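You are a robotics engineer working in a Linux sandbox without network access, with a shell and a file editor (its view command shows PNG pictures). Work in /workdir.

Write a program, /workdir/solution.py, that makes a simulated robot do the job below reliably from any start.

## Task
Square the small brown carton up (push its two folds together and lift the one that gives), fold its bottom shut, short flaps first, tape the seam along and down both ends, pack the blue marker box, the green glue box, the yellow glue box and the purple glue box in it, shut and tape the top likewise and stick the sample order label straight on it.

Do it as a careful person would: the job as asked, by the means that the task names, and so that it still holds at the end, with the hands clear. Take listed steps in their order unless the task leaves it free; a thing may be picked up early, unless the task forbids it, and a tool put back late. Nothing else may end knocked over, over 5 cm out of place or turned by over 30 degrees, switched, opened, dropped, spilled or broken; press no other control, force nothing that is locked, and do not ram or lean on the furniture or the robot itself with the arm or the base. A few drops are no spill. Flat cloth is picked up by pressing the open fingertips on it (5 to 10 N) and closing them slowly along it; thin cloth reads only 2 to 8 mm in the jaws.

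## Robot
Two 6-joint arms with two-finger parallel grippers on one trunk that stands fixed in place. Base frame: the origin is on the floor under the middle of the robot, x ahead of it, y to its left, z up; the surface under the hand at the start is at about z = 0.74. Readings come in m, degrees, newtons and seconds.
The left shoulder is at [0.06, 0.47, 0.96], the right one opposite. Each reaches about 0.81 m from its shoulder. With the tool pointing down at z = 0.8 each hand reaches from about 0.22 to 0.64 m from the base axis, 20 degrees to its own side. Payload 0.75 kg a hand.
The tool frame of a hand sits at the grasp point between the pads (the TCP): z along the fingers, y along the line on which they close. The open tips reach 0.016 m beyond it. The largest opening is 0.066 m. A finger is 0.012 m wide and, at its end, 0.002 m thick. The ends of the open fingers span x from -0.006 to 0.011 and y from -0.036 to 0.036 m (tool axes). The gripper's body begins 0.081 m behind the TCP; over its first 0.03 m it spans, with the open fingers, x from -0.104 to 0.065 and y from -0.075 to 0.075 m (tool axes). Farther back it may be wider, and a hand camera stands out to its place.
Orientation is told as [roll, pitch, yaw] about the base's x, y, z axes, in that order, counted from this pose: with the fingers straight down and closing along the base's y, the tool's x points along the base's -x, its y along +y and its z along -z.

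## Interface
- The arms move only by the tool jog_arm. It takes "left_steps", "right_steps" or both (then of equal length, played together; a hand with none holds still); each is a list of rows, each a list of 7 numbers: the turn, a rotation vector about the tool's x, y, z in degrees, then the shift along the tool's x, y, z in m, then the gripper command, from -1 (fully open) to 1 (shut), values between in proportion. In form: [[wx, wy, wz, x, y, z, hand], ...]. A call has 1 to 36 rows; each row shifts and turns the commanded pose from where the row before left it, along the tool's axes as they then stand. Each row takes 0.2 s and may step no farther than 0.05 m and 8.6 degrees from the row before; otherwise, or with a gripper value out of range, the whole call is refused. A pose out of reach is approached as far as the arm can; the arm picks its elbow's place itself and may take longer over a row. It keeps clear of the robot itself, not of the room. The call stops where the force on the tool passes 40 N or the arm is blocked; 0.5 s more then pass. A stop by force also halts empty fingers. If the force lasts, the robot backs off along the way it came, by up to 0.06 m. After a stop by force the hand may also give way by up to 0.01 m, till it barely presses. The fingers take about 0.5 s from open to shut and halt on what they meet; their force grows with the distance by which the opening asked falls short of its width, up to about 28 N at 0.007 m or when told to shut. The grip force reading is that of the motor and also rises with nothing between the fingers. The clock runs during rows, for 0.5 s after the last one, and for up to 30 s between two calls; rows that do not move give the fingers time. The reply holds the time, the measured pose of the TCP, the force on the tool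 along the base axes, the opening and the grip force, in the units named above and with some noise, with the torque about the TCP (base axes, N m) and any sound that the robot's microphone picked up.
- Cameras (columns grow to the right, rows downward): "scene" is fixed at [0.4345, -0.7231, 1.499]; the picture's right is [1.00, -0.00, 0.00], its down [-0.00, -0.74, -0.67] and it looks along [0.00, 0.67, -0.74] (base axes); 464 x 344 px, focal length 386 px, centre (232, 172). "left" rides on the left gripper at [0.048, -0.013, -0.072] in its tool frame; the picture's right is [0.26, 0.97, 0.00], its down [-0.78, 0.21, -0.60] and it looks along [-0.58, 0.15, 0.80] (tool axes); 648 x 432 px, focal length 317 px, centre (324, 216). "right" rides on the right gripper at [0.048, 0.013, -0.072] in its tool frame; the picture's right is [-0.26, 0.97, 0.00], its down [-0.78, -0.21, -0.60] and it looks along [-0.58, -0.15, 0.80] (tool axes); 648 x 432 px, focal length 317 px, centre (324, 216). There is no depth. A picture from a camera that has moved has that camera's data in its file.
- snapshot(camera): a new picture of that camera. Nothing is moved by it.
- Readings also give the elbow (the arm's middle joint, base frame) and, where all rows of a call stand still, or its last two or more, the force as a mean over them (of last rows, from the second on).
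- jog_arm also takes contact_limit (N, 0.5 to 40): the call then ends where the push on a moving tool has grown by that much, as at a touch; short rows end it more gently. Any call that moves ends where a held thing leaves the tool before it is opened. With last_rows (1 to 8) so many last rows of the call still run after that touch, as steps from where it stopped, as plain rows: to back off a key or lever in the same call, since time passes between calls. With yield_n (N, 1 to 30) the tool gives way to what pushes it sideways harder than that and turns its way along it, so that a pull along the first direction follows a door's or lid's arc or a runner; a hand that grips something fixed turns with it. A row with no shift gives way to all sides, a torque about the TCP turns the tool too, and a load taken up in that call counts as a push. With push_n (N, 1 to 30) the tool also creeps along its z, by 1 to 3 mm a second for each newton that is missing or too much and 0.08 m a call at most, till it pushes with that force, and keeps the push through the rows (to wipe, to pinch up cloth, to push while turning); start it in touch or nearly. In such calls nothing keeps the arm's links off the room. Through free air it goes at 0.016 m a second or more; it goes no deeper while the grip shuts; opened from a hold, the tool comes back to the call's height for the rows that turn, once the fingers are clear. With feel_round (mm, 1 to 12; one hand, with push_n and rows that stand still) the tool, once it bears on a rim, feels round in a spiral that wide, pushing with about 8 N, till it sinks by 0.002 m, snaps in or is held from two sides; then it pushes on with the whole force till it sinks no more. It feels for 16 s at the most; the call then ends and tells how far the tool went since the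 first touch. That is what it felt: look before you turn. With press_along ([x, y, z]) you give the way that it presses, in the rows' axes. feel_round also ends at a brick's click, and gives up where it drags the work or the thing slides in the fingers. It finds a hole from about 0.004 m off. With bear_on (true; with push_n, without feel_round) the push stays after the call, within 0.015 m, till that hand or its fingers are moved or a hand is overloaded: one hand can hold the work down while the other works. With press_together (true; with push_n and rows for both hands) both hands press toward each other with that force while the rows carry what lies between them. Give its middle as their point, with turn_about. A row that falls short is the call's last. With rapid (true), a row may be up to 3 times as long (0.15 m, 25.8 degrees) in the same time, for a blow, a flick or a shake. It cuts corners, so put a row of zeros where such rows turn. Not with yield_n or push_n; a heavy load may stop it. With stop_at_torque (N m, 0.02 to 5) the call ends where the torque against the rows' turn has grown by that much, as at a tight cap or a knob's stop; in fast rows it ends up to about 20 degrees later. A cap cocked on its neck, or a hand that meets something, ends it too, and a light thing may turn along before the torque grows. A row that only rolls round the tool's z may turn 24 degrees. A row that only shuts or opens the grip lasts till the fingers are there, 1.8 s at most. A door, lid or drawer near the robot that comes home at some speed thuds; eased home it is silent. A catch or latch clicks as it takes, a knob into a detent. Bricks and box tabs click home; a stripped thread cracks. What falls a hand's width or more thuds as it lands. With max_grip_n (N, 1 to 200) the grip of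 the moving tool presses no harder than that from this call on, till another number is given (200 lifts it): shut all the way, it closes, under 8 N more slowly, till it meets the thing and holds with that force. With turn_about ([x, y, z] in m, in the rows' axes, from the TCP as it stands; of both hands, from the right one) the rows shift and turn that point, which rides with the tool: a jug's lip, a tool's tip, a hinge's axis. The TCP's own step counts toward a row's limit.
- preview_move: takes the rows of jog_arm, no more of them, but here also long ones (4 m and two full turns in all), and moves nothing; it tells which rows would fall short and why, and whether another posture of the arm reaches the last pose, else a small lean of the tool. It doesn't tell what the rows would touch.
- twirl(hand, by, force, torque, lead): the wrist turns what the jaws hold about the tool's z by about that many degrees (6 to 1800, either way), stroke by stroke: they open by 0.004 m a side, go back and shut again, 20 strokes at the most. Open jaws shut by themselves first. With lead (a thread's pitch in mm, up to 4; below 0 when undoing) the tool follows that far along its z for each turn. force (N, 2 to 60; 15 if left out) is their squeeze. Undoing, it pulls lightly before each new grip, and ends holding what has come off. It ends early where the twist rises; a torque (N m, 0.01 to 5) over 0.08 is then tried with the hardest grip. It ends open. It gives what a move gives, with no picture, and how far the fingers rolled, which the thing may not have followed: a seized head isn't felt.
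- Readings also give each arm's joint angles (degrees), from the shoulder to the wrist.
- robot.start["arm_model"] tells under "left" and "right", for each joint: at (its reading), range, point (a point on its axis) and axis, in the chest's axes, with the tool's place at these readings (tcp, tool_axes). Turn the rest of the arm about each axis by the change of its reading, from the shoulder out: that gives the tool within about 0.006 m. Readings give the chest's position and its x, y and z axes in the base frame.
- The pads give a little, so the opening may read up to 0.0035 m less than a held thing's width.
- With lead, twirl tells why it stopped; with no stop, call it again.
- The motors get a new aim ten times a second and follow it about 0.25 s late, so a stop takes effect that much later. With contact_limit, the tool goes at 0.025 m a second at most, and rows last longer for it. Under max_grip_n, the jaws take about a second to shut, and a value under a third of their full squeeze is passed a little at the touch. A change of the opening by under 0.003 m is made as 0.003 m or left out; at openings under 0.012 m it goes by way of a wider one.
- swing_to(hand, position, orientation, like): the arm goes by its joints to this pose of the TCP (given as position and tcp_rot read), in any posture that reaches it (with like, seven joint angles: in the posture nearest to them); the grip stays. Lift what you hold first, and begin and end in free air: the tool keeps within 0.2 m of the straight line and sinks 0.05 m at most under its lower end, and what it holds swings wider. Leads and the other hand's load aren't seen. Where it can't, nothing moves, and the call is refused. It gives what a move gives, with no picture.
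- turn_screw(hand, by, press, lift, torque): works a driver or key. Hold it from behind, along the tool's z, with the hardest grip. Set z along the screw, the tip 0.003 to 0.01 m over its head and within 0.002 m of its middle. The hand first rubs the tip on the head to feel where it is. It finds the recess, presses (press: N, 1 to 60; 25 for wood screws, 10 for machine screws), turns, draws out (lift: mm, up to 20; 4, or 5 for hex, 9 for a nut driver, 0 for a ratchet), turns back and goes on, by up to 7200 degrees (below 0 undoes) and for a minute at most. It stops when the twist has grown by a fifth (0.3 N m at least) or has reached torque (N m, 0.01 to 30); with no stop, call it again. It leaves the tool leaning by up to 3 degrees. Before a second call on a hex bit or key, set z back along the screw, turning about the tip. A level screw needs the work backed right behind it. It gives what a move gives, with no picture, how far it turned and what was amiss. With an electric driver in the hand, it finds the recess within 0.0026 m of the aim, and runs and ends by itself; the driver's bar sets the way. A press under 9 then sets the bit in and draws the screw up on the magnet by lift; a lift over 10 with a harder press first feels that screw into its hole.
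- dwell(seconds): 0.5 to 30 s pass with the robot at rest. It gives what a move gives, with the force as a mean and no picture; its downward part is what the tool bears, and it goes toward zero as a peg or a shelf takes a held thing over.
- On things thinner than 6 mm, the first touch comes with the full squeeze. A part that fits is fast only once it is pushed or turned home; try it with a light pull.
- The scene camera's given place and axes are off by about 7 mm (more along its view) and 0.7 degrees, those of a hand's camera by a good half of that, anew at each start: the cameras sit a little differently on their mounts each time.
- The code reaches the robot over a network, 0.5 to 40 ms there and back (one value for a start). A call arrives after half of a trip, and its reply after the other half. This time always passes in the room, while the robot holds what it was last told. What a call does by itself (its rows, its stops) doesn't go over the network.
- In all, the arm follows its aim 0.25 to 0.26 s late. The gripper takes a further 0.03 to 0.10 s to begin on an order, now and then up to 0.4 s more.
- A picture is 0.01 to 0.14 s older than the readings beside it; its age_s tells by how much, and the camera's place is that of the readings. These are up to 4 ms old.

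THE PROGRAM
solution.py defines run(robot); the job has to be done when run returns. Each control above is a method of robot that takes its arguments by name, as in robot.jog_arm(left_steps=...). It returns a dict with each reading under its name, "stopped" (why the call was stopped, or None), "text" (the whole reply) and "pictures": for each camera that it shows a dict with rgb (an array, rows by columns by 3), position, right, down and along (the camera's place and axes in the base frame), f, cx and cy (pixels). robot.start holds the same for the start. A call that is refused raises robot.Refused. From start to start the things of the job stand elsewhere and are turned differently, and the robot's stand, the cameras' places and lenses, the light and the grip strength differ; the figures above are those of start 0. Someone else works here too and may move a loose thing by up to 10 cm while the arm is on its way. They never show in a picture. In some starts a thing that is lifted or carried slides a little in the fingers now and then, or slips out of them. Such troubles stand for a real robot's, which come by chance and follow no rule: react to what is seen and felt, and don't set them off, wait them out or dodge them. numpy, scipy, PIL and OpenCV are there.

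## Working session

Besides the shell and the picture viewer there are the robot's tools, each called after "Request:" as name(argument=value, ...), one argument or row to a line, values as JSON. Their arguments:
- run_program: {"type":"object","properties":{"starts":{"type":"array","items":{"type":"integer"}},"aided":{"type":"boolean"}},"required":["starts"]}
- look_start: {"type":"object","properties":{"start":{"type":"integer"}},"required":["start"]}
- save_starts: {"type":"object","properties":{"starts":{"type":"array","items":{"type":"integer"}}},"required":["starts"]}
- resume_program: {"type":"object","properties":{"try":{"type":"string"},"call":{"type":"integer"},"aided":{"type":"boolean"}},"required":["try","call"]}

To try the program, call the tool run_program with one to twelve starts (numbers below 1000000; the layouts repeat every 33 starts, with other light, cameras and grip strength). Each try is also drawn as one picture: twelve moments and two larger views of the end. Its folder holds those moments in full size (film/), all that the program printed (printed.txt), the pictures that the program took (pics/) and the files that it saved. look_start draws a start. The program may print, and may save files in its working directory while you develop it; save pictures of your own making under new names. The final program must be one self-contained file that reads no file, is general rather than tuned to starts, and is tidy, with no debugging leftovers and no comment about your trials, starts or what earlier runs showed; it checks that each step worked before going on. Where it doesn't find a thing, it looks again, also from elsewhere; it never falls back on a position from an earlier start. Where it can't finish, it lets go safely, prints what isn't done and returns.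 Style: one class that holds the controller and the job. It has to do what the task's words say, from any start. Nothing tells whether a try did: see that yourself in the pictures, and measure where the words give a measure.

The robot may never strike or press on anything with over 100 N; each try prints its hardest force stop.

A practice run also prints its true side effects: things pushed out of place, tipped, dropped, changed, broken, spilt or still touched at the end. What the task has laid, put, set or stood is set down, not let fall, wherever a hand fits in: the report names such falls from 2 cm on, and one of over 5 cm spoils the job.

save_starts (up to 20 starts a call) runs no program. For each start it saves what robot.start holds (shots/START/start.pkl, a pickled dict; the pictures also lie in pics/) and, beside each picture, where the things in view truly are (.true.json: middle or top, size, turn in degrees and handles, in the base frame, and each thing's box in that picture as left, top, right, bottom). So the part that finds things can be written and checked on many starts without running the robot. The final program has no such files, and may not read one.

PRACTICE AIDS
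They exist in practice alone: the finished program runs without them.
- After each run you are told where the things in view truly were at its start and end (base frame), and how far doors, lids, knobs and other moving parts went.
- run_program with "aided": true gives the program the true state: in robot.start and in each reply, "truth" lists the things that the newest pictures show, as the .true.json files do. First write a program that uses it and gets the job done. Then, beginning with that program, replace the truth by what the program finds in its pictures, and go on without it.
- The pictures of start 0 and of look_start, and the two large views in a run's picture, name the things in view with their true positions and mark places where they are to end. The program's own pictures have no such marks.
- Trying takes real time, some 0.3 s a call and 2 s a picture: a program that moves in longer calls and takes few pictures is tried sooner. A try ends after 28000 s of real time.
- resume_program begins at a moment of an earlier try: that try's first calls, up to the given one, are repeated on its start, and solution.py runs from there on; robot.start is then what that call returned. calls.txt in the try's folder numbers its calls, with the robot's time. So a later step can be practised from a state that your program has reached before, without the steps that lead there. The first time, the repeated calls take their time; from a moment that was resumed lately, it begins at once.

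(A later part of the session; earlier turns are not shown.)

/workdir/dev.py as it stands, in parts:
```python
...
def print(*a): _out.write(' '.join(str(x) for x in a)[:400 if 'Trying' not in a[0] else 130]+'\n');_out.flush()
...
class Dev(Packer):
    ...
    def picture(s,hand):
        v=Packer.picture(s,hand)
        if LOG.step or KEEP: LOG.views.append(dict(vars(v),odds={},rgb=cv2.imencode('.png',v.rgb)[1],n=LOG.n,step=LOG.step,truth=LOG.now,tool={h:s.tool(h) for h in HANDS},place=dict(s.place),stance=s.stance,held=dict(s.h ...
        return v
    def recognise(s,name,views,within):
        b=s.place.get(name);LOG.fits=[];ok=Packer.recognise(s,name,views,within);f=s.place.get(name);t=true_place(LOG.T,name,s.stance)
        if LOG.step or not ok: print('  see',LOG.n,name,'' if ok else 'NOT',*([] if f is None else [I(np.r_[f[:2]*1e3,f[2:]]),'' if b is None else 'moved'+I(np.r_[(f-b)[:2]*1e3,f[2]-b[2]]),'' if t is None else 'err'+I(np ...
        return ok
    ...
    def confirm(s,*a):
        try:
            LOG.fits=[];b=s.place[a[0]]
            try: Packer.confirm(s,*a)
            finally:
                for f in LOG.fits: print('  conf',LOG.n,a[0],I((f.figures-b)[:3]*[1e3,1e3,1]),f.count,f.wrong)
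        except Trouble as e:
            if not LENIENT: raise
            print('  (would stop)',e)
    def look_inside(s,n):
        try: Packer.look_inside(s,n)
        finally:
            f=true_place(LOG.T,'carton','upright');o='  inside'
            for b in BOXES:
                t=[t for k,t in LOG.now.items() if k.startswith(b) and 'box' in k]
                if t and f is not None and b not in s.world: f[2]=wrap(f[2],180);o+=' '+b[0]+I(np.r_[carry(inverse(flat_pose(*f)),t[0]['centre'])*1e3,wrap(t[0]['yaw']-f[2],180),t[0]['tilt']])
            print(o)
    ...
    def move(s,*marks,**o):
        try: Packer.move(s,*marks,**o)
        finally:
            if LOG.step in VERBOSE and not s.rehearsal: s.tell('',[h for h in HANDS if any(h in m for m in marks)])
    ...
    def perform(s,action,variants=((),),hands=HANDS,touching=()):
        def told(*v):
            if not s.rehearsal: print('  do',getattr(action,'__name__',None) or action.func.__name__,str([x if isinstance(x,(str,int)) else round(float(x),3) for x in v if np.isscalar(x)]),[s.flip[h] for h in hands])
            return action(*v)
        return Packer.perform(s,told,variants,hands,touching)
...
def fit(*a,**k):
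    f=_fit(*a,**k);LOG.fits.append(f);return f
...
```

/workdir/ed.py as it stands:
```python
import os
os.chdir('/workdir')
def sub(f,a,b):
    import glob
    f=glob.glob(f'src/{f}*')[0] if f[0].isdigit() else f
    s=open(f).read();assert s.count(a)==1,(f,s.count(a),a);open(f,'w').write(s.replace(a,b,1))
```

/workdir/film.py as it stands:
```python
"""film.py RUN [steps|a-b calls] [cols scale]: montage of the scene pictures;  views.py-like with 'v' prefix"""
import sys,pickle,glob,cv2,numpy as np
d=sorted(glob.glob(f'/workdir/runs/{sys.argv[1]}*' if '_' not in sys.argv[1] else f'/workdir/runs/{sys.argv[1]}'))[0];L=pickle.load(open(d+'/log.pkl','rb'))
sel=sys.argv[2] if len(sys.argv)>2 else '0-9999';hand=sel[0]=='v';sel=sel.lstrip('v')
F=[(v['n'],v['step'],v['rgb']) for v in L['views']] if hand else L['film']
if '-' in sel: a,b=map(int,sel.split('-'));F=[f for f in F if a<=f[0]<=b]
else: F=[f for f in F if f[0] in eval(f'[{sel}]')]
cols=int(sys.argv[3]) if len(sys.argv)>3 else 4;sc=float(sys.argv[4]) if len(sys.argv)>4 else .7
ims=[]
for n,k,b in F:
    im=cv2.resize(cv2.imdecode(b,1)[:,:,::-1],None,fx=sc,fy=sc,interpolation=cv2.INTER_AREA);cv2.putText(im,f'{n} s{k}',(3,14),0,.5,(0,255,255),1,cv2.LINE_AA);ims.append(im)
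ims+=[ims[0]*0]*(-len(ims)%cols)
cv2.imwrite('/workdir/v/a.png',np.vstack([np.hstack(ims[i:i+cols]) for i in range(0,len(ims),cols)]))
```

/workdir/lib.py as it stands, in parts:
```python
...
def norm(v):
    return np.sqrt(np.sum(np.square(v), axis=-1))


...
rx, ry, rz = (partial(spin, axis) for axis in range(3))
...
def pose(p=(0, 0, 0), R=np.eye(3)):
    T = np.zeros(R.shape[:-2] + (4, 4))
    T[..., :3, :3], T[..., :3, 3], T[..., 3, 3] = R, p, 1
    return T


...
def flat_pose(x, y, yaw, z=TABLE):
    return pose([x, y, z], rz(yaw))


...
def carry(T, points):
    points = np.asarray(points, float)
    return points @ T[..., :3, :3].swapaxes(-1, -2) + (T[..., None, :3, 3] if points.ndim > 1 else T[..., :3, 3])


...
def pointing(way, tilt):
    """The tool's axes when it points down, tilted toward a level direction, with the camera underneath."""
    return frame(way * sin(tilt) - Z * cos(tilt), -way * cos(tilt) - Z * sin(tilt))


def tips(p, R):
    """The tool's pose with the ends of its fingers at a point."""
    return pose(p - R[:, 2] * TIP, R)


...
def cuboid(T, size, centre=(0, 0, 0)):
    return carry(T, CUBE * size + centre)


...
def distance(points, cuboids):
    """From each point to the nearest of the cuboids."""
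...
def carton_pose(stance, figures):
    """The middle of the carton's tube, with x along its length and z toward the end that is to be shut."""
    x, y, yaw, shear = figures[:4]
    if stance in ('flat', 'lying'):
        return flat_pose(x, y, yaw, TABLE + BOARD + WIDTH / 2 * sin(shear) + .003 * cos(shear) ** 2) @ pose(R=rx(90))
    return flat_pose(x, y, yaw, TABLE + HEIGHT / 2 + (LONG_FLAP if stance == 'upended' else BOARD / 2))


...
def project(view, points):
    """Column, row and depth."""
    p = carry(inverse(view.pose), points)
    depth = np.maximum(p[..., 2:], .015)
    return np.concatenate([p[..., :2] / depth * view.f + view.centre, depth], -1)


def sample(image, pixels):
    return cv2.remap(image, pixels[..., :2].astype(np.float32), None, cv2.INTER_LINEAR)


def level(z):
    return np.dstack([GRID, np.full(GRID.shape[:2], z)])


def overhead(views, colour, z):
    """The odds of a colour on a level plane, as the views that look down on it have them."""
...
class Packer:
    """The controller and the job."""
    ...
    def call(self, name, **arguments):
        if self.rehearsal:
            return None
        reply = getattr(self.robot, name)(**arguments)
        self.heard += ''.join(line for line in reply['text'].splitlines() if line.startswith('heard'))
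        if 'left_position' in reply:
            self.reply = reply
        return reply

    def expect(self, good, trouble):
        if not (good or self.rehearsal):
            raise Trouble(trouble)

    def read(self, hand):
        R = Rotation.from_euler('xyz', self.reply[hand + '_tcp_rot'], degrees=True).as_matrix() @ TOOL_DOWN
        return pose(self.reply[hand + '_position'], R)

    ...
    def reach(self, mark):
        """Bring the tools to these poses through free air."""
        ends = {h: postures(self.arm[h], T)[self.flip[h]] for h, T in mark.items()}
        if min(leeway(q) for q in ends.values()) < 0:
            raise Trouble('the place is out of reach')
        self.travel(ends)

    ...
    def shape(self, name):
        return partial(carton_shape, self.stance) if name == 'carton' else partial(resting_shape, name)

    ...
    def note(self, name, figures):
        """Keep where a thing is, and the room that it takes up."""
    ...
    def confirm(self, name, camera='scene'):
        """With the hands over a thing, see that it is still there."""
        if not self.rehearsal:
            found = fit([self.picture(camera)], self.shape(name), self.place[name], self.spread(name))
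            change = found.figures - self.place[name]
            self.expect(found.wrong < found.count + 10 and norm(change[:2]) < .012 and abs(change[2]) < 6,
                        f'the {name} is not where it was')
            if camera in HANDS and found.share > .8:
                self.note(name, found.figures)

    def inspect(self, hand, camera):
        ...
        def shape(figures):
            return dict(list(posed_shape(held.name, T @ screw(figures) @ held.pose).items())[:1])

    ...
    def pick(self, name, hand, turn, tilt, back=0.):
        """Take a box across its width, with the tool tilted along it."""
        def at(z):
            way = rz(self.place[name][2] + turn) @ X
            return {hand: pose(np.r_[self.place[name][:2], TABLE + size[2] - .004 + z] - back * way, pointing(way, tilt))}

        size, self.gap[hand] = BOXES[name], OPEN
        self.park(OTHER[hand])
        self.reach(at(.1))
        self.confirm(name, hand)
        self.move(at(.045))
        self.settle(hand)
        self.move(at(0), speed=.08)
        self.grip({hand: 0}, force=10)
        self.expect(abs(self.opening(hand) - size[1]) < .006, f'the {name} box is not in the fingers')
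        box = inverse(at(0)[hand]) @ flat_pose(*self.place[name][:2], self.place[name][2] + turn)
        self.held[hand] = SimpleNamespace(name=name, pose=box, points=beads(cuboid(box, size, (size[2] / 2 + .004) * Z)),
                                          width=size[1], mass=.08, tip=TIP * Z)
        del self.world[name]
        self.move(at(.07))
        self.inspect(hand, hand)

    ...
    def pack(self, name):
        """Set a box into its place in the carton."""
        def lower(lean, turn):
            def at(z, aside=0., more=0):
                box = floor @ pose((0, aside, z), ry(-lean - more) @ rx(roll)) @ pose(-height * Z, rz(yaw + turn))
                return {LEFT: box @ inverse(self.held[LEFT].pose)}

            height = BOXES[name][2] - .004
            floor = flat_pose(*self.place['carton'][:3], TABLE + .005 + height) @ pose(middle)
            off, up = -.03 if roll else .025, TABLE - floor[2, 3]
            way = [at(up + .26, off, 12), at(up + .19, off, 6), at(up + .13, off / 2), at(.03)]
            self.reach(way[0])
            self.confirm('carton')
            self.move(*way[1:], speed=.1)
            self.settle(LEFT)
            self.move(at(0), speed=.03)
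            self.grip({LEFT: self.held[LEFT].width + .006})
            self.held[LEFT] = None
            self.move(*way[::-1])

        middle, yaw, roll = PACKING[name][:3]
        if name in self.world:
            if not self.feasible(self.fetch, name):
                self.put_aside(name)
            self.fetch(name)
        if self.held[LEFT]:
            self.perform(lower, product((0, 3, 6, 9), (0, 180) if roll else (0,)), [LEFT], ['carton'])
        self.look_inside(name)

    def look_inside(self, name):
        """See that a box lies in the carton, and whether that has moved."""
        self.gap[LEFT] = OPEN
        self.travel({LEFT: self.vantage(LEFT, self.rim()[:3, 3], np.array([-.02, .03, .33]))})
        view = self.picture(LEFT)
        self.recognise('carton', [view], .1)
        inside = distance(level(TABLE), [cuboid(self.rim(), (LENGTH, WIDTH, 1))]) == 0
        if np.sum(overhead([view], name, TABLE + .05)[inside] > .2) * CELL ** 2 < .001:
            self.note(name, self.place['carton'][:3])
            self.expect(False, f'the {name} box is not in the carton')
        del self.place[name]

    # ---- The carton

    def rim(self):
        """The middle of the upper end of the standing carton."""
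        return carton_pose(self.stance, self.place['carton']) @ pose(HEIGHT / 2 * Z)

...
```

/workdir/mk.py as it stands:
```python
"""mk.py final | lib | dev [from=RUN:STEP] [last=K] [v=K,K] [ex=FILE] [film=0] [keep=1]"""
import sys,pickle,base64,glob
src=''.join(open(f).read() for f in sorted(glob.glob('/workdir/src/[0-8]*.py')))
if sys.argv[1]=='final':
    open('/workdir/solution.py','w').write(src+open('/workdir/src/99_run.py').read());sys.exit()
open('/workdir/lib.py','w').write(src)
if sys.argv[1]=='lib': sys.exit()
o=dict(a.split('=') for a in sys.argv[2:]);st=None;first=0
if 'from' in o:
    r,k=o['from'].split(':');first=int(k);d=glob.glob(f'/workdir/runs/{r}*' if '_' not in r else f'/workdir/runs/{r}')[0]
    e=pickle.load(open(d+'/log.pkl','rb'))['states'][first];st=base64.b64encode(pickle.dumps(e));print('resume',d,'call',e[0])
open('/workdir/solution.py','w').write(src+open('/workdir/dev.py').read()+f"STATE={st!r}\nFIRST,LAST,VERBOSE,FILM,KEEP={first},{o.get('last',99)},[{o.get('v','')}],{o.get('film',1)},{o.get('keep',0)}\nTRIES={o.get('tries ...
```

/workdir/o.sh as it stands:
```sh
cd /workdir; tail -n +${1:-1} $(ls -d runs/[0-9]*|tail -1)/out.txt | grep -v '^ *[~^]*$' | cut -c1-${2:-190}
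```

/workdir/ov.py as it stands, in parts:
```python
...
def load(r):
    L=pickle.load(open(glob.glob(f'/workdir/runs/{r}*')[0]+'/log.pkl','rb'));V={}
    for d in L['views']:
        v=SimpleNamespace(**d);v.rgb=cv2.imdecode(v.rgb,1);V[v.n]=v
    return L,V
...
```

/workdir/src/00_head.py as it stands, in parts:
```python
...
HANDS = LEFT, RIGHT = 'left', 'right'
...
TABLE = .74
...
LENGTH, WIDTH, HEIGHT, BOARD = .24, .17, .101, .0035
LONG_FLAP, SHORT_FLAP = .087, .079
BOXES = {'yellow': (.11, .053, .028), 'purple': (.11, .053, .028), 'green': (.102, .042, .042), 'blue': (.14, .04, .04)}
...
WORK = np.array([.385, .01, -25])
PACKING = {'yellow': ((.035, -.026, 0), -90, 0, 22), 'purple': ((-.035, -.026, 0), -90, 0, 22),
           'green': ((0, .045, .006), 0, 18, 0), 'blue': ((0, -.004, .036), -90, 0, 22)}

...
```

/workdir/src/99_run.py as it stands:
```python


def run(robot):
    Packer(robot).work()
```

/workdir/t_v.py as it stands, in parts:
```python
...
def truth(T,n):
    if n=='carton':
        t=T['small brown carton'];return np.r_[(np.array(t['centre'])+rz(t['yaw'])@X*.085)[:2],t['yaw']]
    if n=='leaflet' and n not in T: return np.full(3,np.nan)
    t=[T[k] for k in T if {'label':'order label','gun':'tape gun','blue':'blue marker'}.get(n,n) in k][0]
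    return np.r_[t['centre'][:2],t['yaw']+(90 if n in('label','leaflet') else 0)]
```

```bash
cd /workdir && python3 - <<'E'
from ed import *
sub('30', """        if not self.rehearsal:
            found = fit([self.picture(camera)], self.shape(name), self.place[name], self.spread(name))
            change = found.figures - self.place[name]
            self.expect(found.wrong < found.count + 10 and norm(change[:2]) < .012 and abs(change[2]) < 6,
                        f'the {name} is not where it was')
            if camera in HANDS and found.share > .8:
                self.note(name, found.figures)
""", """        if self.rehearsal:
            return None
        view, spread = self.picture(camera), self.spread(name)
        spread[3:] /= 10
        found = fit([view], self.shape(name), self.place[name], spread)
        change = found.figures - self.place[name]
        self.expect(found.wrong < found.count + 10 and norm(change[:2]) < .012 and abs(change[2]) < 6,
                    f'the {name} is not where it was')
        if camera in HANDS and found.share > .8:
            self.note(name, found.figures)
        return view
""")
sub('40', """        view = self.picture(LEFT)
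        self.recognise('carton', [view], .1)
""", """        view = self.confirm('carton', LEFT)
""")
sub('40', "force=10)", "force=15)")
s=open('dev.py').read()
s=s.replace("try: Packer.confirm(s,*a)","try: return Packer.confirm(s,*a)")
open('dev.py','w').write(s)
E
python3 mk.py dev from=076:12 v=14,15 tries=3 last=15
```

```text
resume /workdir/runs/076_start26 call 328
```

Request:
resume_program(
  try="076_start26",
  call=328,
  aided=true,
)

```text
start 26: the program ran to its end; ended at 751 s after 161 calls; force stops 0; side effects: none; picture: runs/077_start26/film.png
truly, at the start (base frame, m): small brown carton middle [0.478, -0.049, 0.742], turned -84.0 degrees; blue marker box middle [0.68, 0.209, 0.76], turned -24.0 degrees; small brown carton inside top [0.433, -0.054, 0.828], turned -84.0 degrees; green glue box middle [0.718, 0.331, 0.761], turned 36.0 degrees; yellow glue box middle [0.544, 0.165, 0.754], turned -94.0 degrees; purple glue box middle [0.562, 0.355, 0.754], turned -4.0 degrees; sample order label middle [0.636, -0.388, 0.815], turned -79.0 degrees; small brown carton left bottom flap middle [0.385, -0.024, 0.749], turned to 0.0 degrees (shut 90.0, open 0.0); small brown carton front bottom flap middle [0.385, -0.059, 0.742], turned to 0.0 degrees (shut 90.0, open 0.0); small brown carton back bottom flap middle [0.402, -0.228, 0.752], turned to 0.0 degrees (shut 90.0, open 0.0); small brown carton left wall middle [0.474, -0.015, 0.749], turned to 2.0 degrees (shut 90.0, open 0.0); small brown carton back wall middle [0.496, -0.218, 0.752], turned to 178.0 degrees (shut 90.0, open 0.0); small brown carton left top flap middle [0.564, -0.005, 0.749], turned to 0.0 degrees (shut 90.0, open 0.0); small brown carton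 front top flap middle [0.571, -0.04, 0.742], turned to 0.0 degrees (shut 90.0, open 0.0); small brown carton back top flap middle [0.589, -0.209, 0.752], turned to 0.0 degrees (shut 90.0, open 0.0)
truly, at the end (base frame, m): small brown carton middle [0.4, 0.036, 0.792], turned 156.0 degrees; blue marker box middle [0.421, 0.108, 0.804], turned -112.0 degrees; green glue box middle [0.451, 0.164, 0.768], turned -23.0 degrees; yellow glue box middle [0.449, 0.078, 0.761], turned 65.0 degrees; sample order label middle [0.636, -0.388, 0.815], turned -79.0 degrees; small brown carton back top flap middle [0.468, 0.201, 0.886], turned to -7.1 degrees (shut 90.0, open 0.0); small brown carton right top flap middle [0.36, 0.151, 0.852], turned to 73.0 degrees (shut 90.0, open 0.0); small brown carton back wall middle [0.465, 0.197, 0.792], turned to 92.3 degrees (shut 90.0, open 0.0); small brown carton right wall middle [0.322, 0.166, 0.792], turned to 87.7 degrees (shut 90.0, open 0.0); blue tape gun middle [0.538, -0.532, 0.769], turned 2.0 degrees; small brown carton front top flap middle [0.401, 0.038, 0.886], turned to 2.7 degrees (shut 90.0, open 0.0)
truly, parts that move: small brown carton left bottom flap turns from 90 (shut) to 0 (open) degrees: 0 at the start, 0 to 102.5 on the way, 89.8 at the end; small brown carton front bottom flap turns from 90 (shut) to 0 (open) degrees: 0 at the start, 0 to 90.5 on the way, 90.2 at the end; small brown carton back bottom flap turns from 90 (shut) to 0 (open) degrees: 0 at the start, 0 to 90.5 on the way, 90.1 at the end; small brown carton left wall turns from 90 (shut) to 0 (open) degrees: 2 at the start, 2 to 87.7 on the way, 87.7 at the end; small brown carton back wall turns from 90 (shut) to 0 (open) degrees: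 178 at the start, 92.3 to 178 on the way, 92.3 at the end; small brown carton left top flap turns from 90 (shut) to 0 (open) degrees: 0 at the start, -20 to 172 on the way, 101.5 at the end; small brown carton front top flap turns from 90 (shut) to 0 (open) degrees: 0 at the start, -20.2 to 4.6 on the way, 2.7 at the end; small brown carton back top flap turns from 90 (shut) to 0 (open) degrees: 0 at the start, -20.5 to 0 on the way, -7.1 at the end
```

```bash
cd /workdir && ./o.sh
```

```text
== 12 pack the green box n328 t531
  do carry_off ['left', 0, 35, 0.025] [0]
  conf 330 green (-1,-2,0) 51 0
  inspect 335 (-2,0,2,0,0,0) 0.99 91 doubt (9,5,15,5,23,5)
  do land [0.36, 0.46, -90] [0]
  do pick [0, 0] [0]
  conf 342 green (-1,3,0) 87 0
  inspect 348 (-1,0,0,0,-1,0) 0.92 83 doubt (37,8,19,5,20,5)
  do lower [0, 0] [0]
  conf 350 carton (1,2,-1) 81 6
  conf 359 carton (-1,-2,0) 144 2
  inside y(32,-28,21,-90,7) p(-35,-28,22,-87,8) g(-4,52,28,1,0)
[360] end B(350,-71,792) y154 t90 BB90 BT-20 FT-20 LT-20 LW88 RB90 RT-20 
== 13 pack the blue box n360 t586
  do carry_off ['left', 0, 25, 0] [0]
  conf 362 blue (0,0,0) 59 0
  inspect 369 (-2,0,-2,0,0,0) 0.84 122 doubt (32,7,24,5,9,5)
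  do land [0.36, 0.44, -90] [0]
  do pick [0, 22] [0]
  conf 375 blue (-1,1,0) 69 0
  inspect 380 (-1,0,1,0,0,0) 0.99 123 doubt (39,4,20,5,10,4)
  do lower [0, 0] [0]
  conf 382 carton (1,3,-1) 70 7
  conf 391 carton (0,0,0) 122 1
  inside y(32,-28,21,-90,7) p(-35,-28,21,-87,8) g(-4,52,28,1,0) b(-2,-11,64,-89,8)
[392] end B(350,-71,792) y154 t90 BB90 BT-20 FB90 FT-20 LT-20 LW88 RB90 RT-20 
== 14 fold the short top flaps n392 t640
  do action [0, 18] [0, 0]
  conf 395 carton (1,2,-1) 82 1
[397]  L(282,34,839) e(2,-3,6) F(1,-2,6) g66| R(488,-17,840) e(2,0,8) F(0,0,4) g66| B(352,-72,792) y154 t90 BT-20 FB90 FT-20 LB90 LT111 LW88 RB90 RT110 
[399]  L(274,43,836) e(8,-1,3) F(6,-8,0) g32| R(495,-22,834) e(-4,4,2) F(-2,3,0) g5| B(343,-66,792) y153 t90 BB90 FB90 FT-20 LB90 LT172 LW88 RB90 RT124 
[402]  L(283,34,836) e(1,-2,3) F(-4,5,2) g66| R(484,-15,834) e(0,1,2) F(-5,-6,1) g66| B(343,-66,792) y153 t90 BT-20 FB90 FT-20 LB90 LT119 LW88 RB90 RT110 
[404]  L(209,72,883) e(1,1,-2) F(2,-5,-1) g66| R(555,-56,877) e(-1,0,-6) F(3,2,1) g66| B(343,-66,792) y153 t90 BT-20 FB90 FT-20 LB90 LT102 LW88 RB90 RT73 
  see 408 carton  (380,14,-27,91,-21,99,-16,100) moved(-3,4,-1) err(0,1,0) 0.89 267
[409] end B(343,-66,792) y153 t90 BB90 BT-20 FT-20 LB90 LT102 LW88 RB90 RT73 
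== 15 fold the long top flaps n409 t665
  do action [40] [0, 0]
  conf 412 carton (3,1,0) 55 0
[414]  L(442,137,904) e(0,0,0) F(2,0,3) g66| R(316,-108,903) e(-1,1,-2) F(0,1,2) g66| B(343,-66,792) y153 t90 BB90 BT-20 FT-20 LB90 LT102 LW88 RB90 RT73 
STOP 415 stopped in row 15 (left hand): the arm was blocked (hand on something outside); the commanded pose is now the 
[416]  L(466,130,867) e(0,0,1) F(0,1,-2) g66| R(353,-42,865) e(0,0,1) F(0,-1,-3) g66| B(362,-33,792) y154 t90 BB90 BT-7 FT3 LB90 LT102 LW88 RB90 RT73 
Trying to fold the long top flaps: stopped in row 15 (left hand): the arm was blocked (hand on something outside); the commanded p
[420]  L(467,137,904) e(-2,-4,7) F(0,0,-3) g66| B(362,-33,792) y154 t90 BB90 BT-8 FT3 LB90 LT102 LW88 RB90 RT73 
[422]  L(469,138,944) e(0,-3,6) F(1,0,-3) g66| B(362,-33,792) y154 t90 BB90 BT-8 FT3 LB90 LT102 LW88 RB90 RT73 
[424]  L(468,138,984) e(-1,-3,6) F(1,-1,-3) g66| B(362,-33,792) y154 t90 BB90 BT-8 FT3 LB90 LT102 LW88 RB90 RT73 
[426]  R(349,-50,905) e(0,2,8) F(3,4,-2) g66| B(362,-33,792) y154 t90 BB90 BT-8 FT3 LB90 LT102 LW88 RB90 RT73 
[428]  R(349,-51,946) e(1,1,10) F(-1,0,-3) g66| B(362,-33,792) y154 t90 BB90 BT-8 FT3 LB90 LT102 LW88 RB90 RT73 
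[430]  R(349,-52,986) e(1,1,10) F(1,1,-3) g66| B(362,-33,792) y154 t90 BB90 BT-8 FT3 LB90 LT102 LW88 RB90 RT73 
  see 436 carton  (399,48,-26,92,3,99,-6,100) moved(19,34,1) err(1,1,0) 0.97 299
  do action [40] [0, 0]
  conf 439 carton (1,2,0) 57 0
[441]  L(453,159,914) e(-1,-1,0) F(1,0,2) g66| R(342,-65,913) e(-1,-1,0) F(0,0,3) g66| B(362,-33,792) y154 t90 BB90 BT-8 FT3 LB90 LT102 LW88 RB90 RT73 
STOP 442 stopped in row 14 (left hand): the arm was blocked (hand on something outside); the commanded pose is now the 
[443]  L(478,167,870) e(0,-1,1) F(2,2,-2) g66| R(375,-10,868) e(0,0,0) F(-1,-1,-2) g66| B(381,1,792) y155 t90 BB90 BT-5 FT3 LB90 LT102 LW88 RB90 RT73 
Trying to fold the long top flaps: stopped in row 14 (left hand): the arm was blocked (hand on something outside); the commanded p
[447]  L(479,173,905) e(-2,-5,4) F(0,0,-3) g66| B(381,1,792) y155 t90 BB90 BT-7 FT3 LB90 LT102 LW88 RB90 RT73 
[449]  L(480,176,944) e(-1,-2,3) F(1,0,-4) g66| B(381,1,792) y155 t90 BB90 BT-7 FT3 LB90 LT102 LW88 RB90 RT73 
[451]  L(481,175,985) e(-1,-3,4) F(1,-1,-3) g66| B(381,1,792) y155 t90 BB90 BT-7 FT3 LB90 LT102 LW88 RB90 RT73 
[453]  R(370,-17,906) e(0,3,7) F(4,4,-1) g66| B(381,1,792) y155 t90 BB90 BT-7 FT3 LB90 LT102 LW88 RB90 RT73 
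[455]  R(371,-18,947) e(1,1,8) F(1,1,-3) g66| B(381,1,792) y155 t90 BB90 BT-7 FT3 LB90 LT102 LW88 RB90 RT73 
[457]  R(370,-18,988) e(0,1,9) F(0,1,-3) g66| B(381,1,792) y155 t90 BB90 BT-7 FT3 LB90 LT102 LW88 RB90 RT73 
  see 463 carton  (416,82,-26,92,3,100,-7,100) moved(17,35,1) err(1,1,-1) 0.98 298
  do action [44] [0, 0]
  conf 466 carton (0,2,0) 60 0
[468]  L(468,196,913) e(-2,0,0) F(0,0,2) g66| R(360,-31,913) e(-1,0,0) F(0,0,2) g66| B(381,1,792) y155 t90 BT-7 FT3 LB90 LT102 LW88 RB90 RT73 
STOP 469 stopped in row 14 (left hand): the arm was blocked (hand on something outside); the commanded pose is now the 
[470]  L(489,207,870) e(0,0,0) F(0,2,-1) g66| R(396,24,873) e(0,0,0) F(-2,-2,-2) g66| B(399,35,792) y156 t90 BT-4 FT5 LB90 LT102 LW88 RB90 RT73 
Trying to fold the long top flaps: stopped in row 14 (left hand): the arm was blocked (hand on something outside); the commanded p
[474]  L(490,213,904) e(-3,-5,3) F(0,-1,-3) g66| B(400,35,792) y156 t90 BT-7 FT5 LB90 LT102 LW88 RB90 RT73 
[476]  L(491,214,944) e(-1,-4,3) F(1,0,-3) g66| B(400,36,792) y156 t90 BT-7 FT5 LB90 LT102 LW88 RB90 RT73 
[478]  L(491,214,984) e(-1,-4,3) F(1,0,-3) g66| B(400,36,792) y156 t90 BT-7 FT5 LB90 LT102 LW88 RB90 RT73 
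[480]  R(390,14,907) e(-1,2,3) F(5,5,-2) g66| B(400,36,792) y156 t90 BT-7 FT3 LB90 LT102 LW88 RB90 RT73 
[482]  R(392,14,948) e(0,1,5) F(1,0,-2) g66| B(400,36,792) y156 t90 BT-7 FT3 LB90 LT102 LW88 RB90 RT73 
[484]  R(391,13,988) e(0,0,5) F(0,0,-3) g66| B(400,36,792) y156 t90 BT-7 FT3 LB90 LT102 LW88 RB90 RT73 
[485] end B(400,36,792) y156 t90 BT-7 FT3 LB90 LT102 LW88 RB90 RT73 
Not done: fold the long top flaps; tape the top; put the gun back; stick the label on; take the hands away
time 751.1 calls 489
```

```bash
cd /workdir && python3 - <<'E'
import pickle,numpy as np
from lib import *
np.set_printoptions(precision=4,suppress=True,linewidth=200)
L=pickle.load(open('runs/077_start26/log.pkl','rb'))
for v in L['views']:
    if v['n'] in(391,408,407):
        T=v['truth'];print(v['n'],v['hand'])
        if v['n']==407: continue
        for k,t in T.items():
            if 'gun' in k or 'label' in k: continue
            print('  ',k[-18:],t.get('centre'),t.get('size'),t.get('yaw'),t.get('tilt'),t.get('now'))
E
python3 film.py 077 398-404 3 1.4
```

```text
391 left
   small brown carton [0.35, -0.071, 0.792] [0.24, 0.101, 0.004] 154.0 90 None
   blue marker box [0.379, -0.001, 0.804] [0.14, 0.04, 0.04] -115.0 8 None
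   rown carton inside None [0.228, 0.158] 154.0 None None
   green glue box [0.405, 0.056, 0.768] [0.102, 0.042, 0.042] -25.0 0 None
   yellow glue box [0.402, -0.031, 0.761] [0.11, 0.053, 0.028] 64.0 7 None
   purple glue box [0.342, -0.002, 0.761] [0.11, 0.053, 0.028] -113.0 8 None
   rton back top flap [0.428, 0.101, 0.883] None None None -20.5
   ton right top flap [0.263, 0.068, 0.88] None None None -19.5
   ton front top flap [0.343, -0.084, 0.884] None None None -20.2
   rton left top flap [0.508, -0.052, 0.88] None None None -20.0
   n carton back wall [0.421, 0.087, 0.792] None None None 92.3
    carton right wall [0.277, 0.062, 0.792] None None None 87.7
   n carton left wall [0.495, -0.046, 0.792] None None None 87.7
   n back bottom flap [0.402, 0.049, 0.742] None None None 90.3
    right bottom flap [0.316, 0.044, 0.746] None None None 90.0
407 left
408 right
   small brown carton [0.343, -0.066, 0.792] [0.24, 0.101, 0.004] 153.0 90 None
   blue marker box [0.371, 0.003, 0.804] [0.14, 0.04, 0.04] -115.0 8 None
   green glue box [0.4, 0.06, 0.768] [0.102, 0.042, 0.042] -26.0 0 None
   yellow glue box [0.395, -0.026, 0.761] [0.11, 0.053, 0.028] 63.0 6 None
   purple glue box [0.337, 0.002, 0.761] [0.11, 0.053, 0.028] -113.0 8 None
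   ton front top flap [0.337, -0.08, 0.884] None None None -20.2
   rton back top flap [0.423, 0.105, 0.884] None None None -20.5
   ton right top flap [0.309, 0.05, 0.852] None None None 73.0
   n carton back wall [0.416, 0.091, 0.792] None None None 92.3
   rton left top flap [0.45, -0.025, 0.83] None None None 101.7
    carton right wall [0.271, 0.068, 0.792] None None None 87.7
   n carton left wall [0.489, -0.043, 0.792] None None None 87.7
    right bottom flap [0.31, 0.049, 0.746] None None None 89.9
   n back bottom flap [0.397, 0.053, 0.742] None None None 90.2
   n left bottom flap [0.449, -0.025, 0.746] None None None 89.9
```

View /workdir/v/a.png

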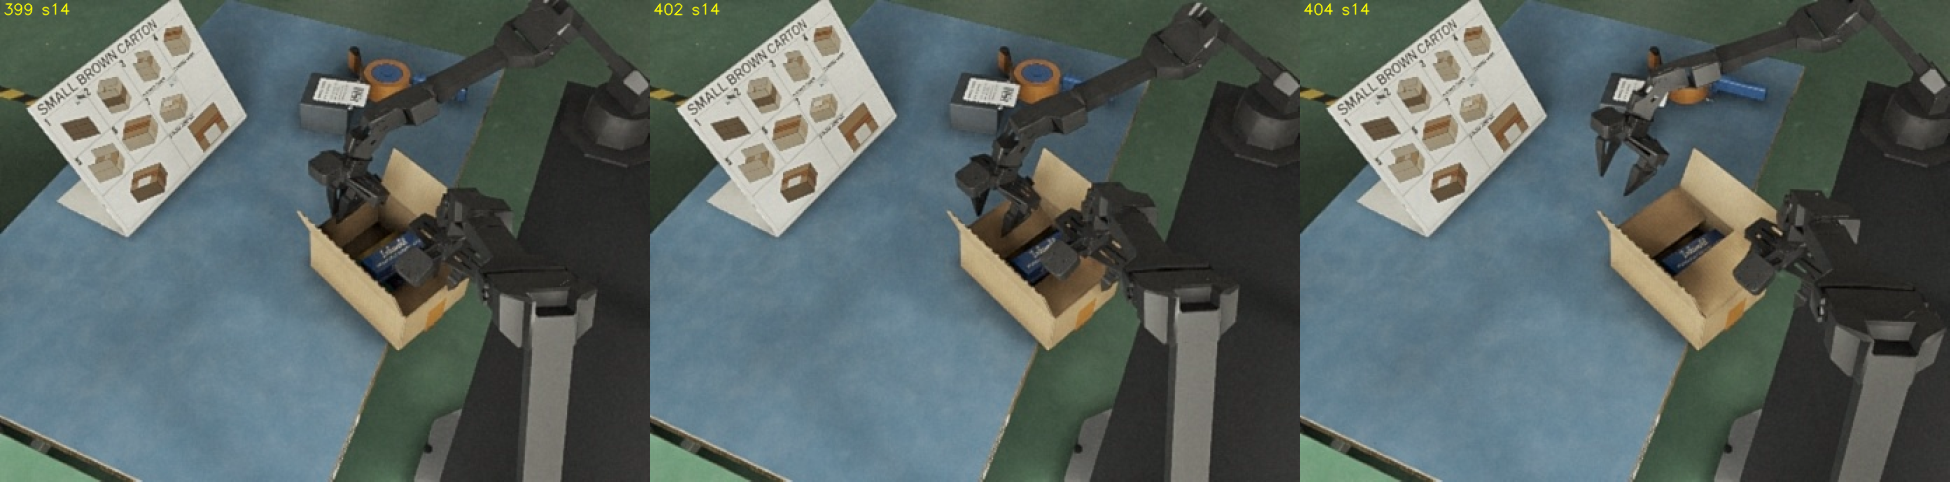

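```bash
cd /workdir
python3 - <<'E'
from ed import *
sub('00', """PACKING = {'yellow': ((.035, -.026, 0), -90, 0, 22), 'purple': ((-.035, -.026, 0), -90, 0, 22),
           'green': ((0, .045, .006), 0, 18, 0), 'blue': ((0, -.004, .036), -90, 0, 22)}""",
"""PACKING = {'yellow': ((0, .04, .007), 0, 18, 0), 'purple': ((.03, -.031, 0), -90, 0, 22),
           'green': ((-.028, -.029, 0), -90, 0, 22), 'blue': ((-.013, -.006, .044), -90, 0, 22)}""")
sub('00', "LONG_FLAP, SHORT_FLAP = .087, .079", "LONG_FLAP, SHORT_FLAP = .087, .082")
sub('40', "at(up + .13, off / 2), at(.03)]", "at(up + .13, off / 2), at(min(.05, up + .12))]")
sub('40', """[LEFT], ['carton'])
        self.look_inside(name)
""", """[LEFT], ['carton'])
        if roll:
            self.perform(self.shove, product((0, 3, 6, 9), (0, 180)), [LEFT], ['carton'])
        self.look_inside(name)

    def shove(self, lean, turn):
        \"\"\"Push the box that lies lengthwise against its wall, to leave room for those that lie crosswise.\"\"\"
        def at(y, z, roll):
            R = ry(-lean) @ rx(roll) @ pointing(X, 0) @ rz(turn)
            return {LEFT: flat_pose(*self.place['carton'][:3]) @ tips(np.array([0, y, z]), R)}

        self.gap[LEFT] = 0
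        self.reach(at(.005, .24, 3))
        self.move(at(.005, .06, 3))
        self.move(at(.005, .02, 3), speed=.06)
        self.move(at(.032, .02, 12), speed=.03)
        self.move(at(.015, .03, 6), at(.005, .24, 3))
""")
E
python3 mk.py dev from=073:10 v=14,15 tries=2 last=15
```

```text
resume /workdir/runs/073_start26 call 293
```

Request:
resume_program(
  try="073_start26",
  call=293,
  aided=true,
)

```text
start 26: the program ran to its end; ended at 554 s after 58 calls; force stops 0; side effects: none; picture: runs/078_start26/film.png
truly, at the start (base frame, m): small brown carton middle [0.478, -0.049, 0.742], turned -84.0 degrees; blue marker box middle [0.68, 0.209, 0.76], turned -24.0 degrees; small brown carton inside top [0.433, -0.054, 0.828], turned -84.0 degrees; green glue box middle [0.718, 0.331, 0.761], turned 36.0 degrees; yellow glue box middle [0.544, 0.165, 0.754], turned -94.0 degrees; purple glue box middle [0.562, 0.355, 0.754], turned -4.0 degrees; sample order label middle [0.636, -0.388, 0.815], turned -79.0 degrees; small brown carton left bottom flap middle [0.385, -0.024, 0.749], turned to 0.0 degrees (shut 90.0, open 0.0); small brown carton front bottom flap middle [0.385, -0.059, 0.742], turned to 0.0 degrees (shut 90.0, open 0.0); small brown carton back bottom flap middle [0.402, -0.228, 0.752], turned to 0.0 degrees (shut 90.0, open 0.0); small brown carton left wall middle [0.474, -0.015, 0.749], turned to 2.0 degrees (shut 90.0, open 0.0); small brown carton back wall middle [0.496, -0.218, 0.752], turned to 178.0 degrees (shut 90.0, open 0.0); small brown carton left top flap middle [0.564, -0.005, 0.749], turned to 0.0 degrees (shut 90.0, open 0.0); small brown carton front top flap middle [0.571, -0.04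, 0.742], turned to 0.0 degrees (shut 90.0, open 0.0); small brown carton back top flap middle [0.589, -0.209, 0.752], turned to 0.0 degrees (shut 90.0, open 0.0)
truly, at the end (base frame, m): small brown carton middle [0.35, -0.062, 0.792], turned 153.0 degrees; blue marker box middle [0.68, 0.209, 0.76], turned -24.0 degrees; green glue box middle [0.718, 0.331, 0.761], turned 36.0 degrees; purple glue box middle [0.562, 0.355, 0.754], turned -4.0 degrees; sample order label middle [0.636, -0.388, 0.815], turned -79.0 degrees; small brown carton back top flap middle [0.43, 0.109, 0.883], turned to -20.5 degrees (shut 90.0, open 0.0); small brown carton front top flap middle [0.344, -0.076, 0.884], turned to -20.2 degrees (shut 90.0, open 0.0); small brown carton right top flap middle [0.265, 0.078, 0.88], turned to -19.5 degrees (shut 90.0, open 0.0); blue tape gun middle [0.538, -0.532, 0.769], turned 2.0 degrees
truly, parts that move: small brown carton left bottom flap turns from 90 (shut) to 0 (open) degrees: 0 at the start, 0 to 102.5 on the way, 96.9 at the end; small brown carton front bottom flap turns from 90 (shut) to 0 (open) degrees: 0 at the start, 0 to 90.5 on the way, 90.5 at the end; small brown carton back bottom flap turns from 90 (shut) to 0 (open) degrees: 0 at the start, 0 to 90.5 on the way, 90.5 at the end; small brown carton left wall turns from 90 (shut) to 0 (open) degrees: 2 at the start, 2 to 87.7 on the way, 87.7 at the end; small brown carton back wall turns from 90 (shut) to 0 (open) degrees: 178 at the start, 92.3 to 178 on the way, 92.3 at the end; small brown carton left top flap turns from 90 (shut) to 0 (open) degrees: 0 at the start, -20 to 0 on the way, -20 at the end; small brown carton front top flap turns from 90 (shut) to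 0 (open) degrees: 0 at the start, -20.2 to 0 on the way, -20.2 at the end; small brown carton back top flap turns from 90 (shut) to 0 (open) degrees: 0 at the start, -20.5 to 0 on the way, -20.5 at the end
```

```bash
cd /workdir && ./o.sh | head -70
```

```text
scene (-4,3,-3) (-4,-2,-2) 0.9532710280373832 204
== 10 pack the yellow box n294 t464
  do pick [0, 0] [0]
  conf 297 yellow (1,1,0) 94 0
  inspect 303 (-2,0,1,0,-1,0) 0.99 156 doubt (27,4,8,5,14,4)
  do lower [0, 0] [0]
  conf 305 carton (-2,1,0) 80 4
  do shove [3, 0] [0]
  conf 318 carton (-1,3,0) 143 3
  inside
Trying to pack the yellow box: the yellow box is not in the carton
  see 328 carton  (387,18,-27,91,-20,-21,-16,-25) moved(0,2,-1) err(1,2,0) 0.90 292
  see 332 yellow NOT (387,17,-26) moved(0,0,0) err(-31,-49,1) 0.00 0 0.00 0
  see 336 yellow NOT (387,17,-26) moved(0,0,0) err(-31,-49,1) 0.00 0 0.00 0
  see 340 yellow NOT (387,17,-26) moved(0,0,0) err(-31,-49,1) 0.00 0 0.00 0
Trying to pack the yellow box: the yellow is not to be seen
[349] end B(350,-62,792) y153 t90 BT-20 FT-20 LT-20 LW88 RT-20 
Not done: pack the yellow box; pack the purple box; pack the green box; pack the blue box; fold the short top flaps; fold the long top flaps; tape the top; put the gun back; stick the label 
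time 554.1 calls 351
```

```bash
cd /workdir && cat ov.py | head -30; python3 ov.py 078 318,305 2 1
```

```text
"""ov.py RUN n,n,... [cols scale] : hand views with the outline of the noted shapes; green = on colour edge"""
import sys,glob,pickle,lib
from lib import *
from t_v import mont
def load(r):
    L=pickle.load(open(glob.glob(f'/workdir/runs/{r}*')[0]+'/log.pkl','rb'));V={}
    for d in L['views']:
        v=SimpleNamespace(**d);v.rgb=cv2.imdecode(v.rgb,1);V[v.n]=v
    return L,V
def draw(im,v,sh):
    for col,parts in sh.items():
        px=project(v,np.array(parts));w,nr=outline(px,im.shape[:2]);P=(w@px.reshape(-1,3))[:,:2]
        if not len(P): continue
        i,o=(sample(odds(v,col),(P+k*nr)[None])[0] for k in(-4,4))
        for p,a,b in zip(P,i,o): cv2.circle(im,tuple(np.int32(p*4)),6,(0,255,0) if min(a,-b)>.4 else(255,0,0) if a<-.5 else(255,0,255) if b>.5 else(255,255,0),-1,cv2.LINE_AA,2)
    return im
def shapes(v,names):
    S=[]
    for n in names:
        if n=='held': S+=[posed_shape(h.name,v.tool[k]@h.pose) for k,h in v.held.items() if h]
        else: S.append(carton_shape(v.stance,v.place[n]) if n=='carton' else resting_shape(n,v.place[n]))
    return S
if __name__=='__main__':
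    L,V=load(sys.argv[1]);W=[]
    for a in sys.argv[2].split(','):
        n,*names=a.split(':');v=V[int(n)];im=v.rgb.copy()
        for sh in shapes(v,names or['carton']): draw(im,v,sh)
        W.append(im)
    mont(W,'/workdir/v/a.png',int(sys.argv[3]) if len(sys.argv)>3 else 2,float(sys.argv[4]) if len(sys.argv)>4 else 1.)Traceback (most recent call last):
  File "/workdir/ov.py", line 29, in <module>
    mont(W,'/workdir/v/a.png',int(sys.argv[3]) if len(sys.argv)>3 else 2,float(sys.argv[4]) if len(sys.argv)>4 else 1.)
    ~~~~^^^^^^^^^^^^^^^^^^^^^^^^^^^^^^^^^^^^^^^^^^^^^^^^^^^^^^^^^^^^^^^^^^^^^^^^^^^^^^^^^^^^^^^^^^^^^^^^^^^^^^^^^^^^^^^
  File "/workdir/t_v.py", line 9, in mont
    cv2.imwrite(name,np.vstack([np.hstack(ims[i:i+cols]) for i in range(0,len(ims),cols)])[:,:,::-1])
                                ~~~~~~~~~^^^^^^^^^^^^^^^
    return _nx.concatenate(arrs, 1, dtype=dtype, casting=casting)
           ~~~~~~~~~~~~~~~^^^^^^^^^^^^^^^^^^^^^^^^^^^^^^^^^^^^^^^
ValueError: all the input array dimensions except for the concatenation axis must match exactly, but along dimension 0, the array at index 0 has size 432 and the array at index 1 has size 344
```

View /workdir/v/a.png

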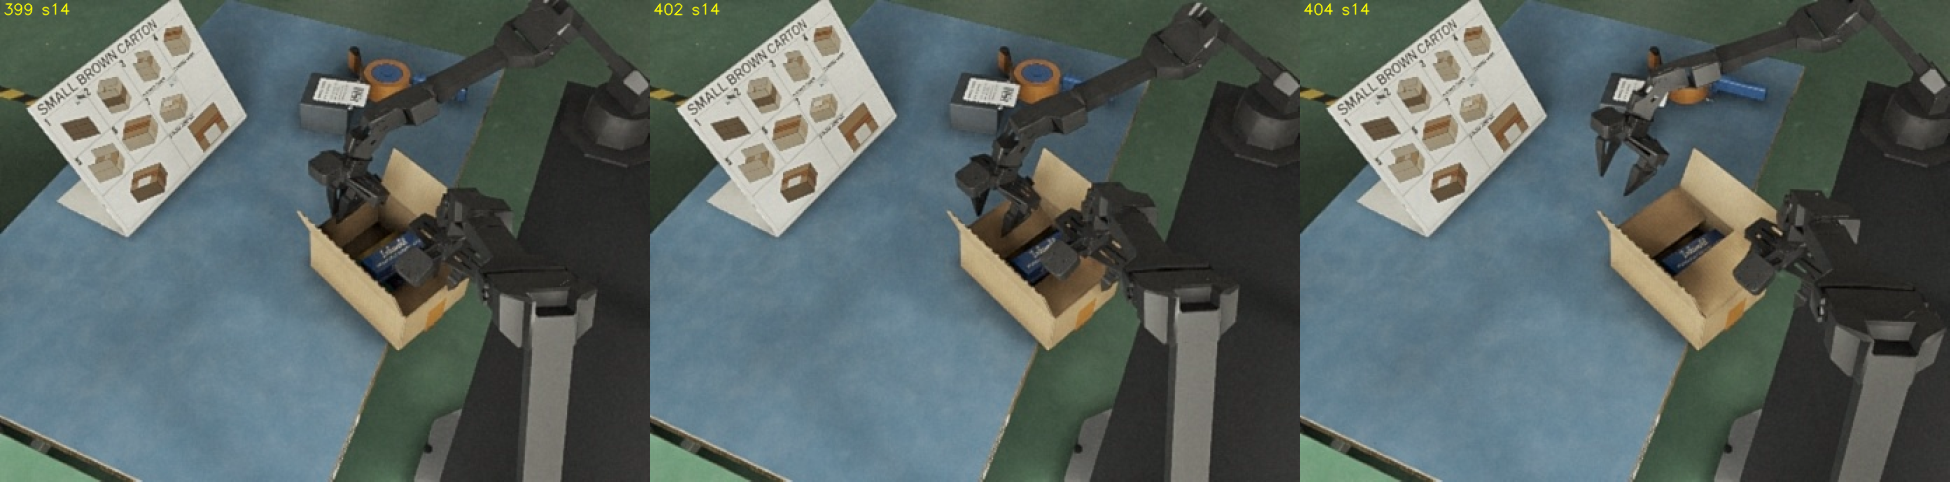

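```bash
cd /workdir && python3 ov.py 078 318 1 1 && echo ok
```

```text
ok
```

View /workdir/v/a.png

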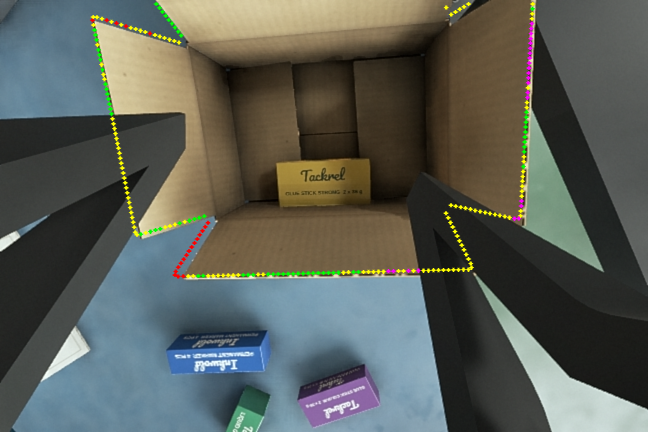

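```bash
cd /workdir && python3 - <<'E'
from ov import *
np.set_printoptions(precision=2,suppress=True,linewidth=200)
def hsv(v,p):
    c=project(v,np.array(p));x,y=np.int32(c[:2])
    rgb=(v.rgb/255/v.white).astype(np.float32)[y-3:y+4,x-3:x+4].reshape(-1,3)
    return cv2.cvtColor(np.median(rgb,0)[None,None].astype(np.float32),cv2.COLOR_RGB2HSV)[0,0]
L,V=load('078');v=V[318];T=flat_pose(*v.place['carton'][:3])
for p in (.04,.05,.04),(-.04,.05,.04),(0,-.04,.005),(.08,0,.01),(.12,0,.05),(0,-.085,.05): print(p,hsv(v,carry(T,p)))
print(v.white)
for r in '076','077':
  L,V=load(r)
  for n,v in V.items():
    if v.hand=='left' and v.step>=10 and norm(v.pose[:2,3]-v.place['carton'][:2])<.08:
        print(r,n,*[k[:3]+str(hsv(v,np.array(t['centre'])+[0,0,t['size'][2]/2])) for k,t in v.truth.items() if 'box' in k])
E
```

```text
(0.04, 0.05, 0.04) [41.41  0.64  0.66]
(-0.04, 0.05, 0.04) [38.99  0.7   0.42]
(0, -0.04, 0.005) [31.35  0.41  0.36]
(0.08, 0, 0.01) [33.46  0.41  0.37]
(0.12, 0, 0.05) [31.24  0.4   0.42]
(0, -0.085, 0.05) [32.02  0.37  0.51]
[0.99 1.02 0.99]
076 311 blu[218.41   0.33   0.73] gre[nan nan nan] yel[42.52  0.54  0.69] pur[278.04   0.4    0.64]
076 327 blu[216.84   0.45   0.76] gre[149.65   0.33   0.63] yel[42.8   0.56  0.7 ] pur[291.27   0.34   0.25]
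077 359 blu[217.54   0.44   0.76] gre[143.44   0.44   0.35] yel[40.99  0.65  0.67] pur[296.65   0.32   0.26]
077 391 blu[216.43   0.03   0.7 ] gre[216.52   0.67   0.48] yel[38.25  0.64  0.29] pur[264.36   0.4    0.17]
numpy/_core/fromnumeric.py:3860: RuntimeWarning: Mean of empty slice.
  return _methods._mean(a, axis=axis, dtype=dtype,
numpy/_core/_methods.py:136: RuntimeWarning: invalid value encountered in divide
  ret = um.true_divide(
```

```bash
cd /workdir && python3 - <<'E'
from ed import *
sub('40', """        inside = distance(level(TABLE), [cuboid(self.rim(), (LENGTH, WIDTH, 1))]) == 0
""", """        inside = distance(level(TABLE), [cuboid(self.rim(), (LENGTH, WIDTH, 1))]) == 0
        cast = np.median(sample(view.rgb, project(view, level(TABLE + .05)))[inside], axis=0) / view.white
        view.white, view.odds = view.white * np.sqrt(cast / cast.mean()), {}
""")
E
python3 mk.py lib; python3 - <<'E'
from ov import *
for r,n in ('078',318),('077',359),('077',391),('076',311),('076',327):
    L,V=load(r);view=V[n];rim=carton_pose('upright',view.place['carton'])
    inside = distance(level(TABLE), [cuboid(rim, (LENGTH, WIDTH, 1))]) == 0
    cast = np.median(sample(view.rgb, project(view, level(TABLE + .05)))[inside], axis=0) / view.white
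    view.white, view.odds = view.white * np.sqrt(cast / cast.mean()), {}
    print(r,n,[int(np.sum(overhead([view], name, TABLE + .05)[inside] > .2)*25) for name in BOXES])
E
python3 mk.py dev from=073:10 v=14,15 tries=2 last=15
```

```text
078 318 [5275, 0, 0, 0]
077 359 [5800, 5300, 3900, 0]
077 391 [175, 3250, 2325, 5575]
076 311 [5600, 0, 0, 0]
076 327 [9200, 5175, 0, 0]
resume /workdir/runs/073_start26 call 293
```

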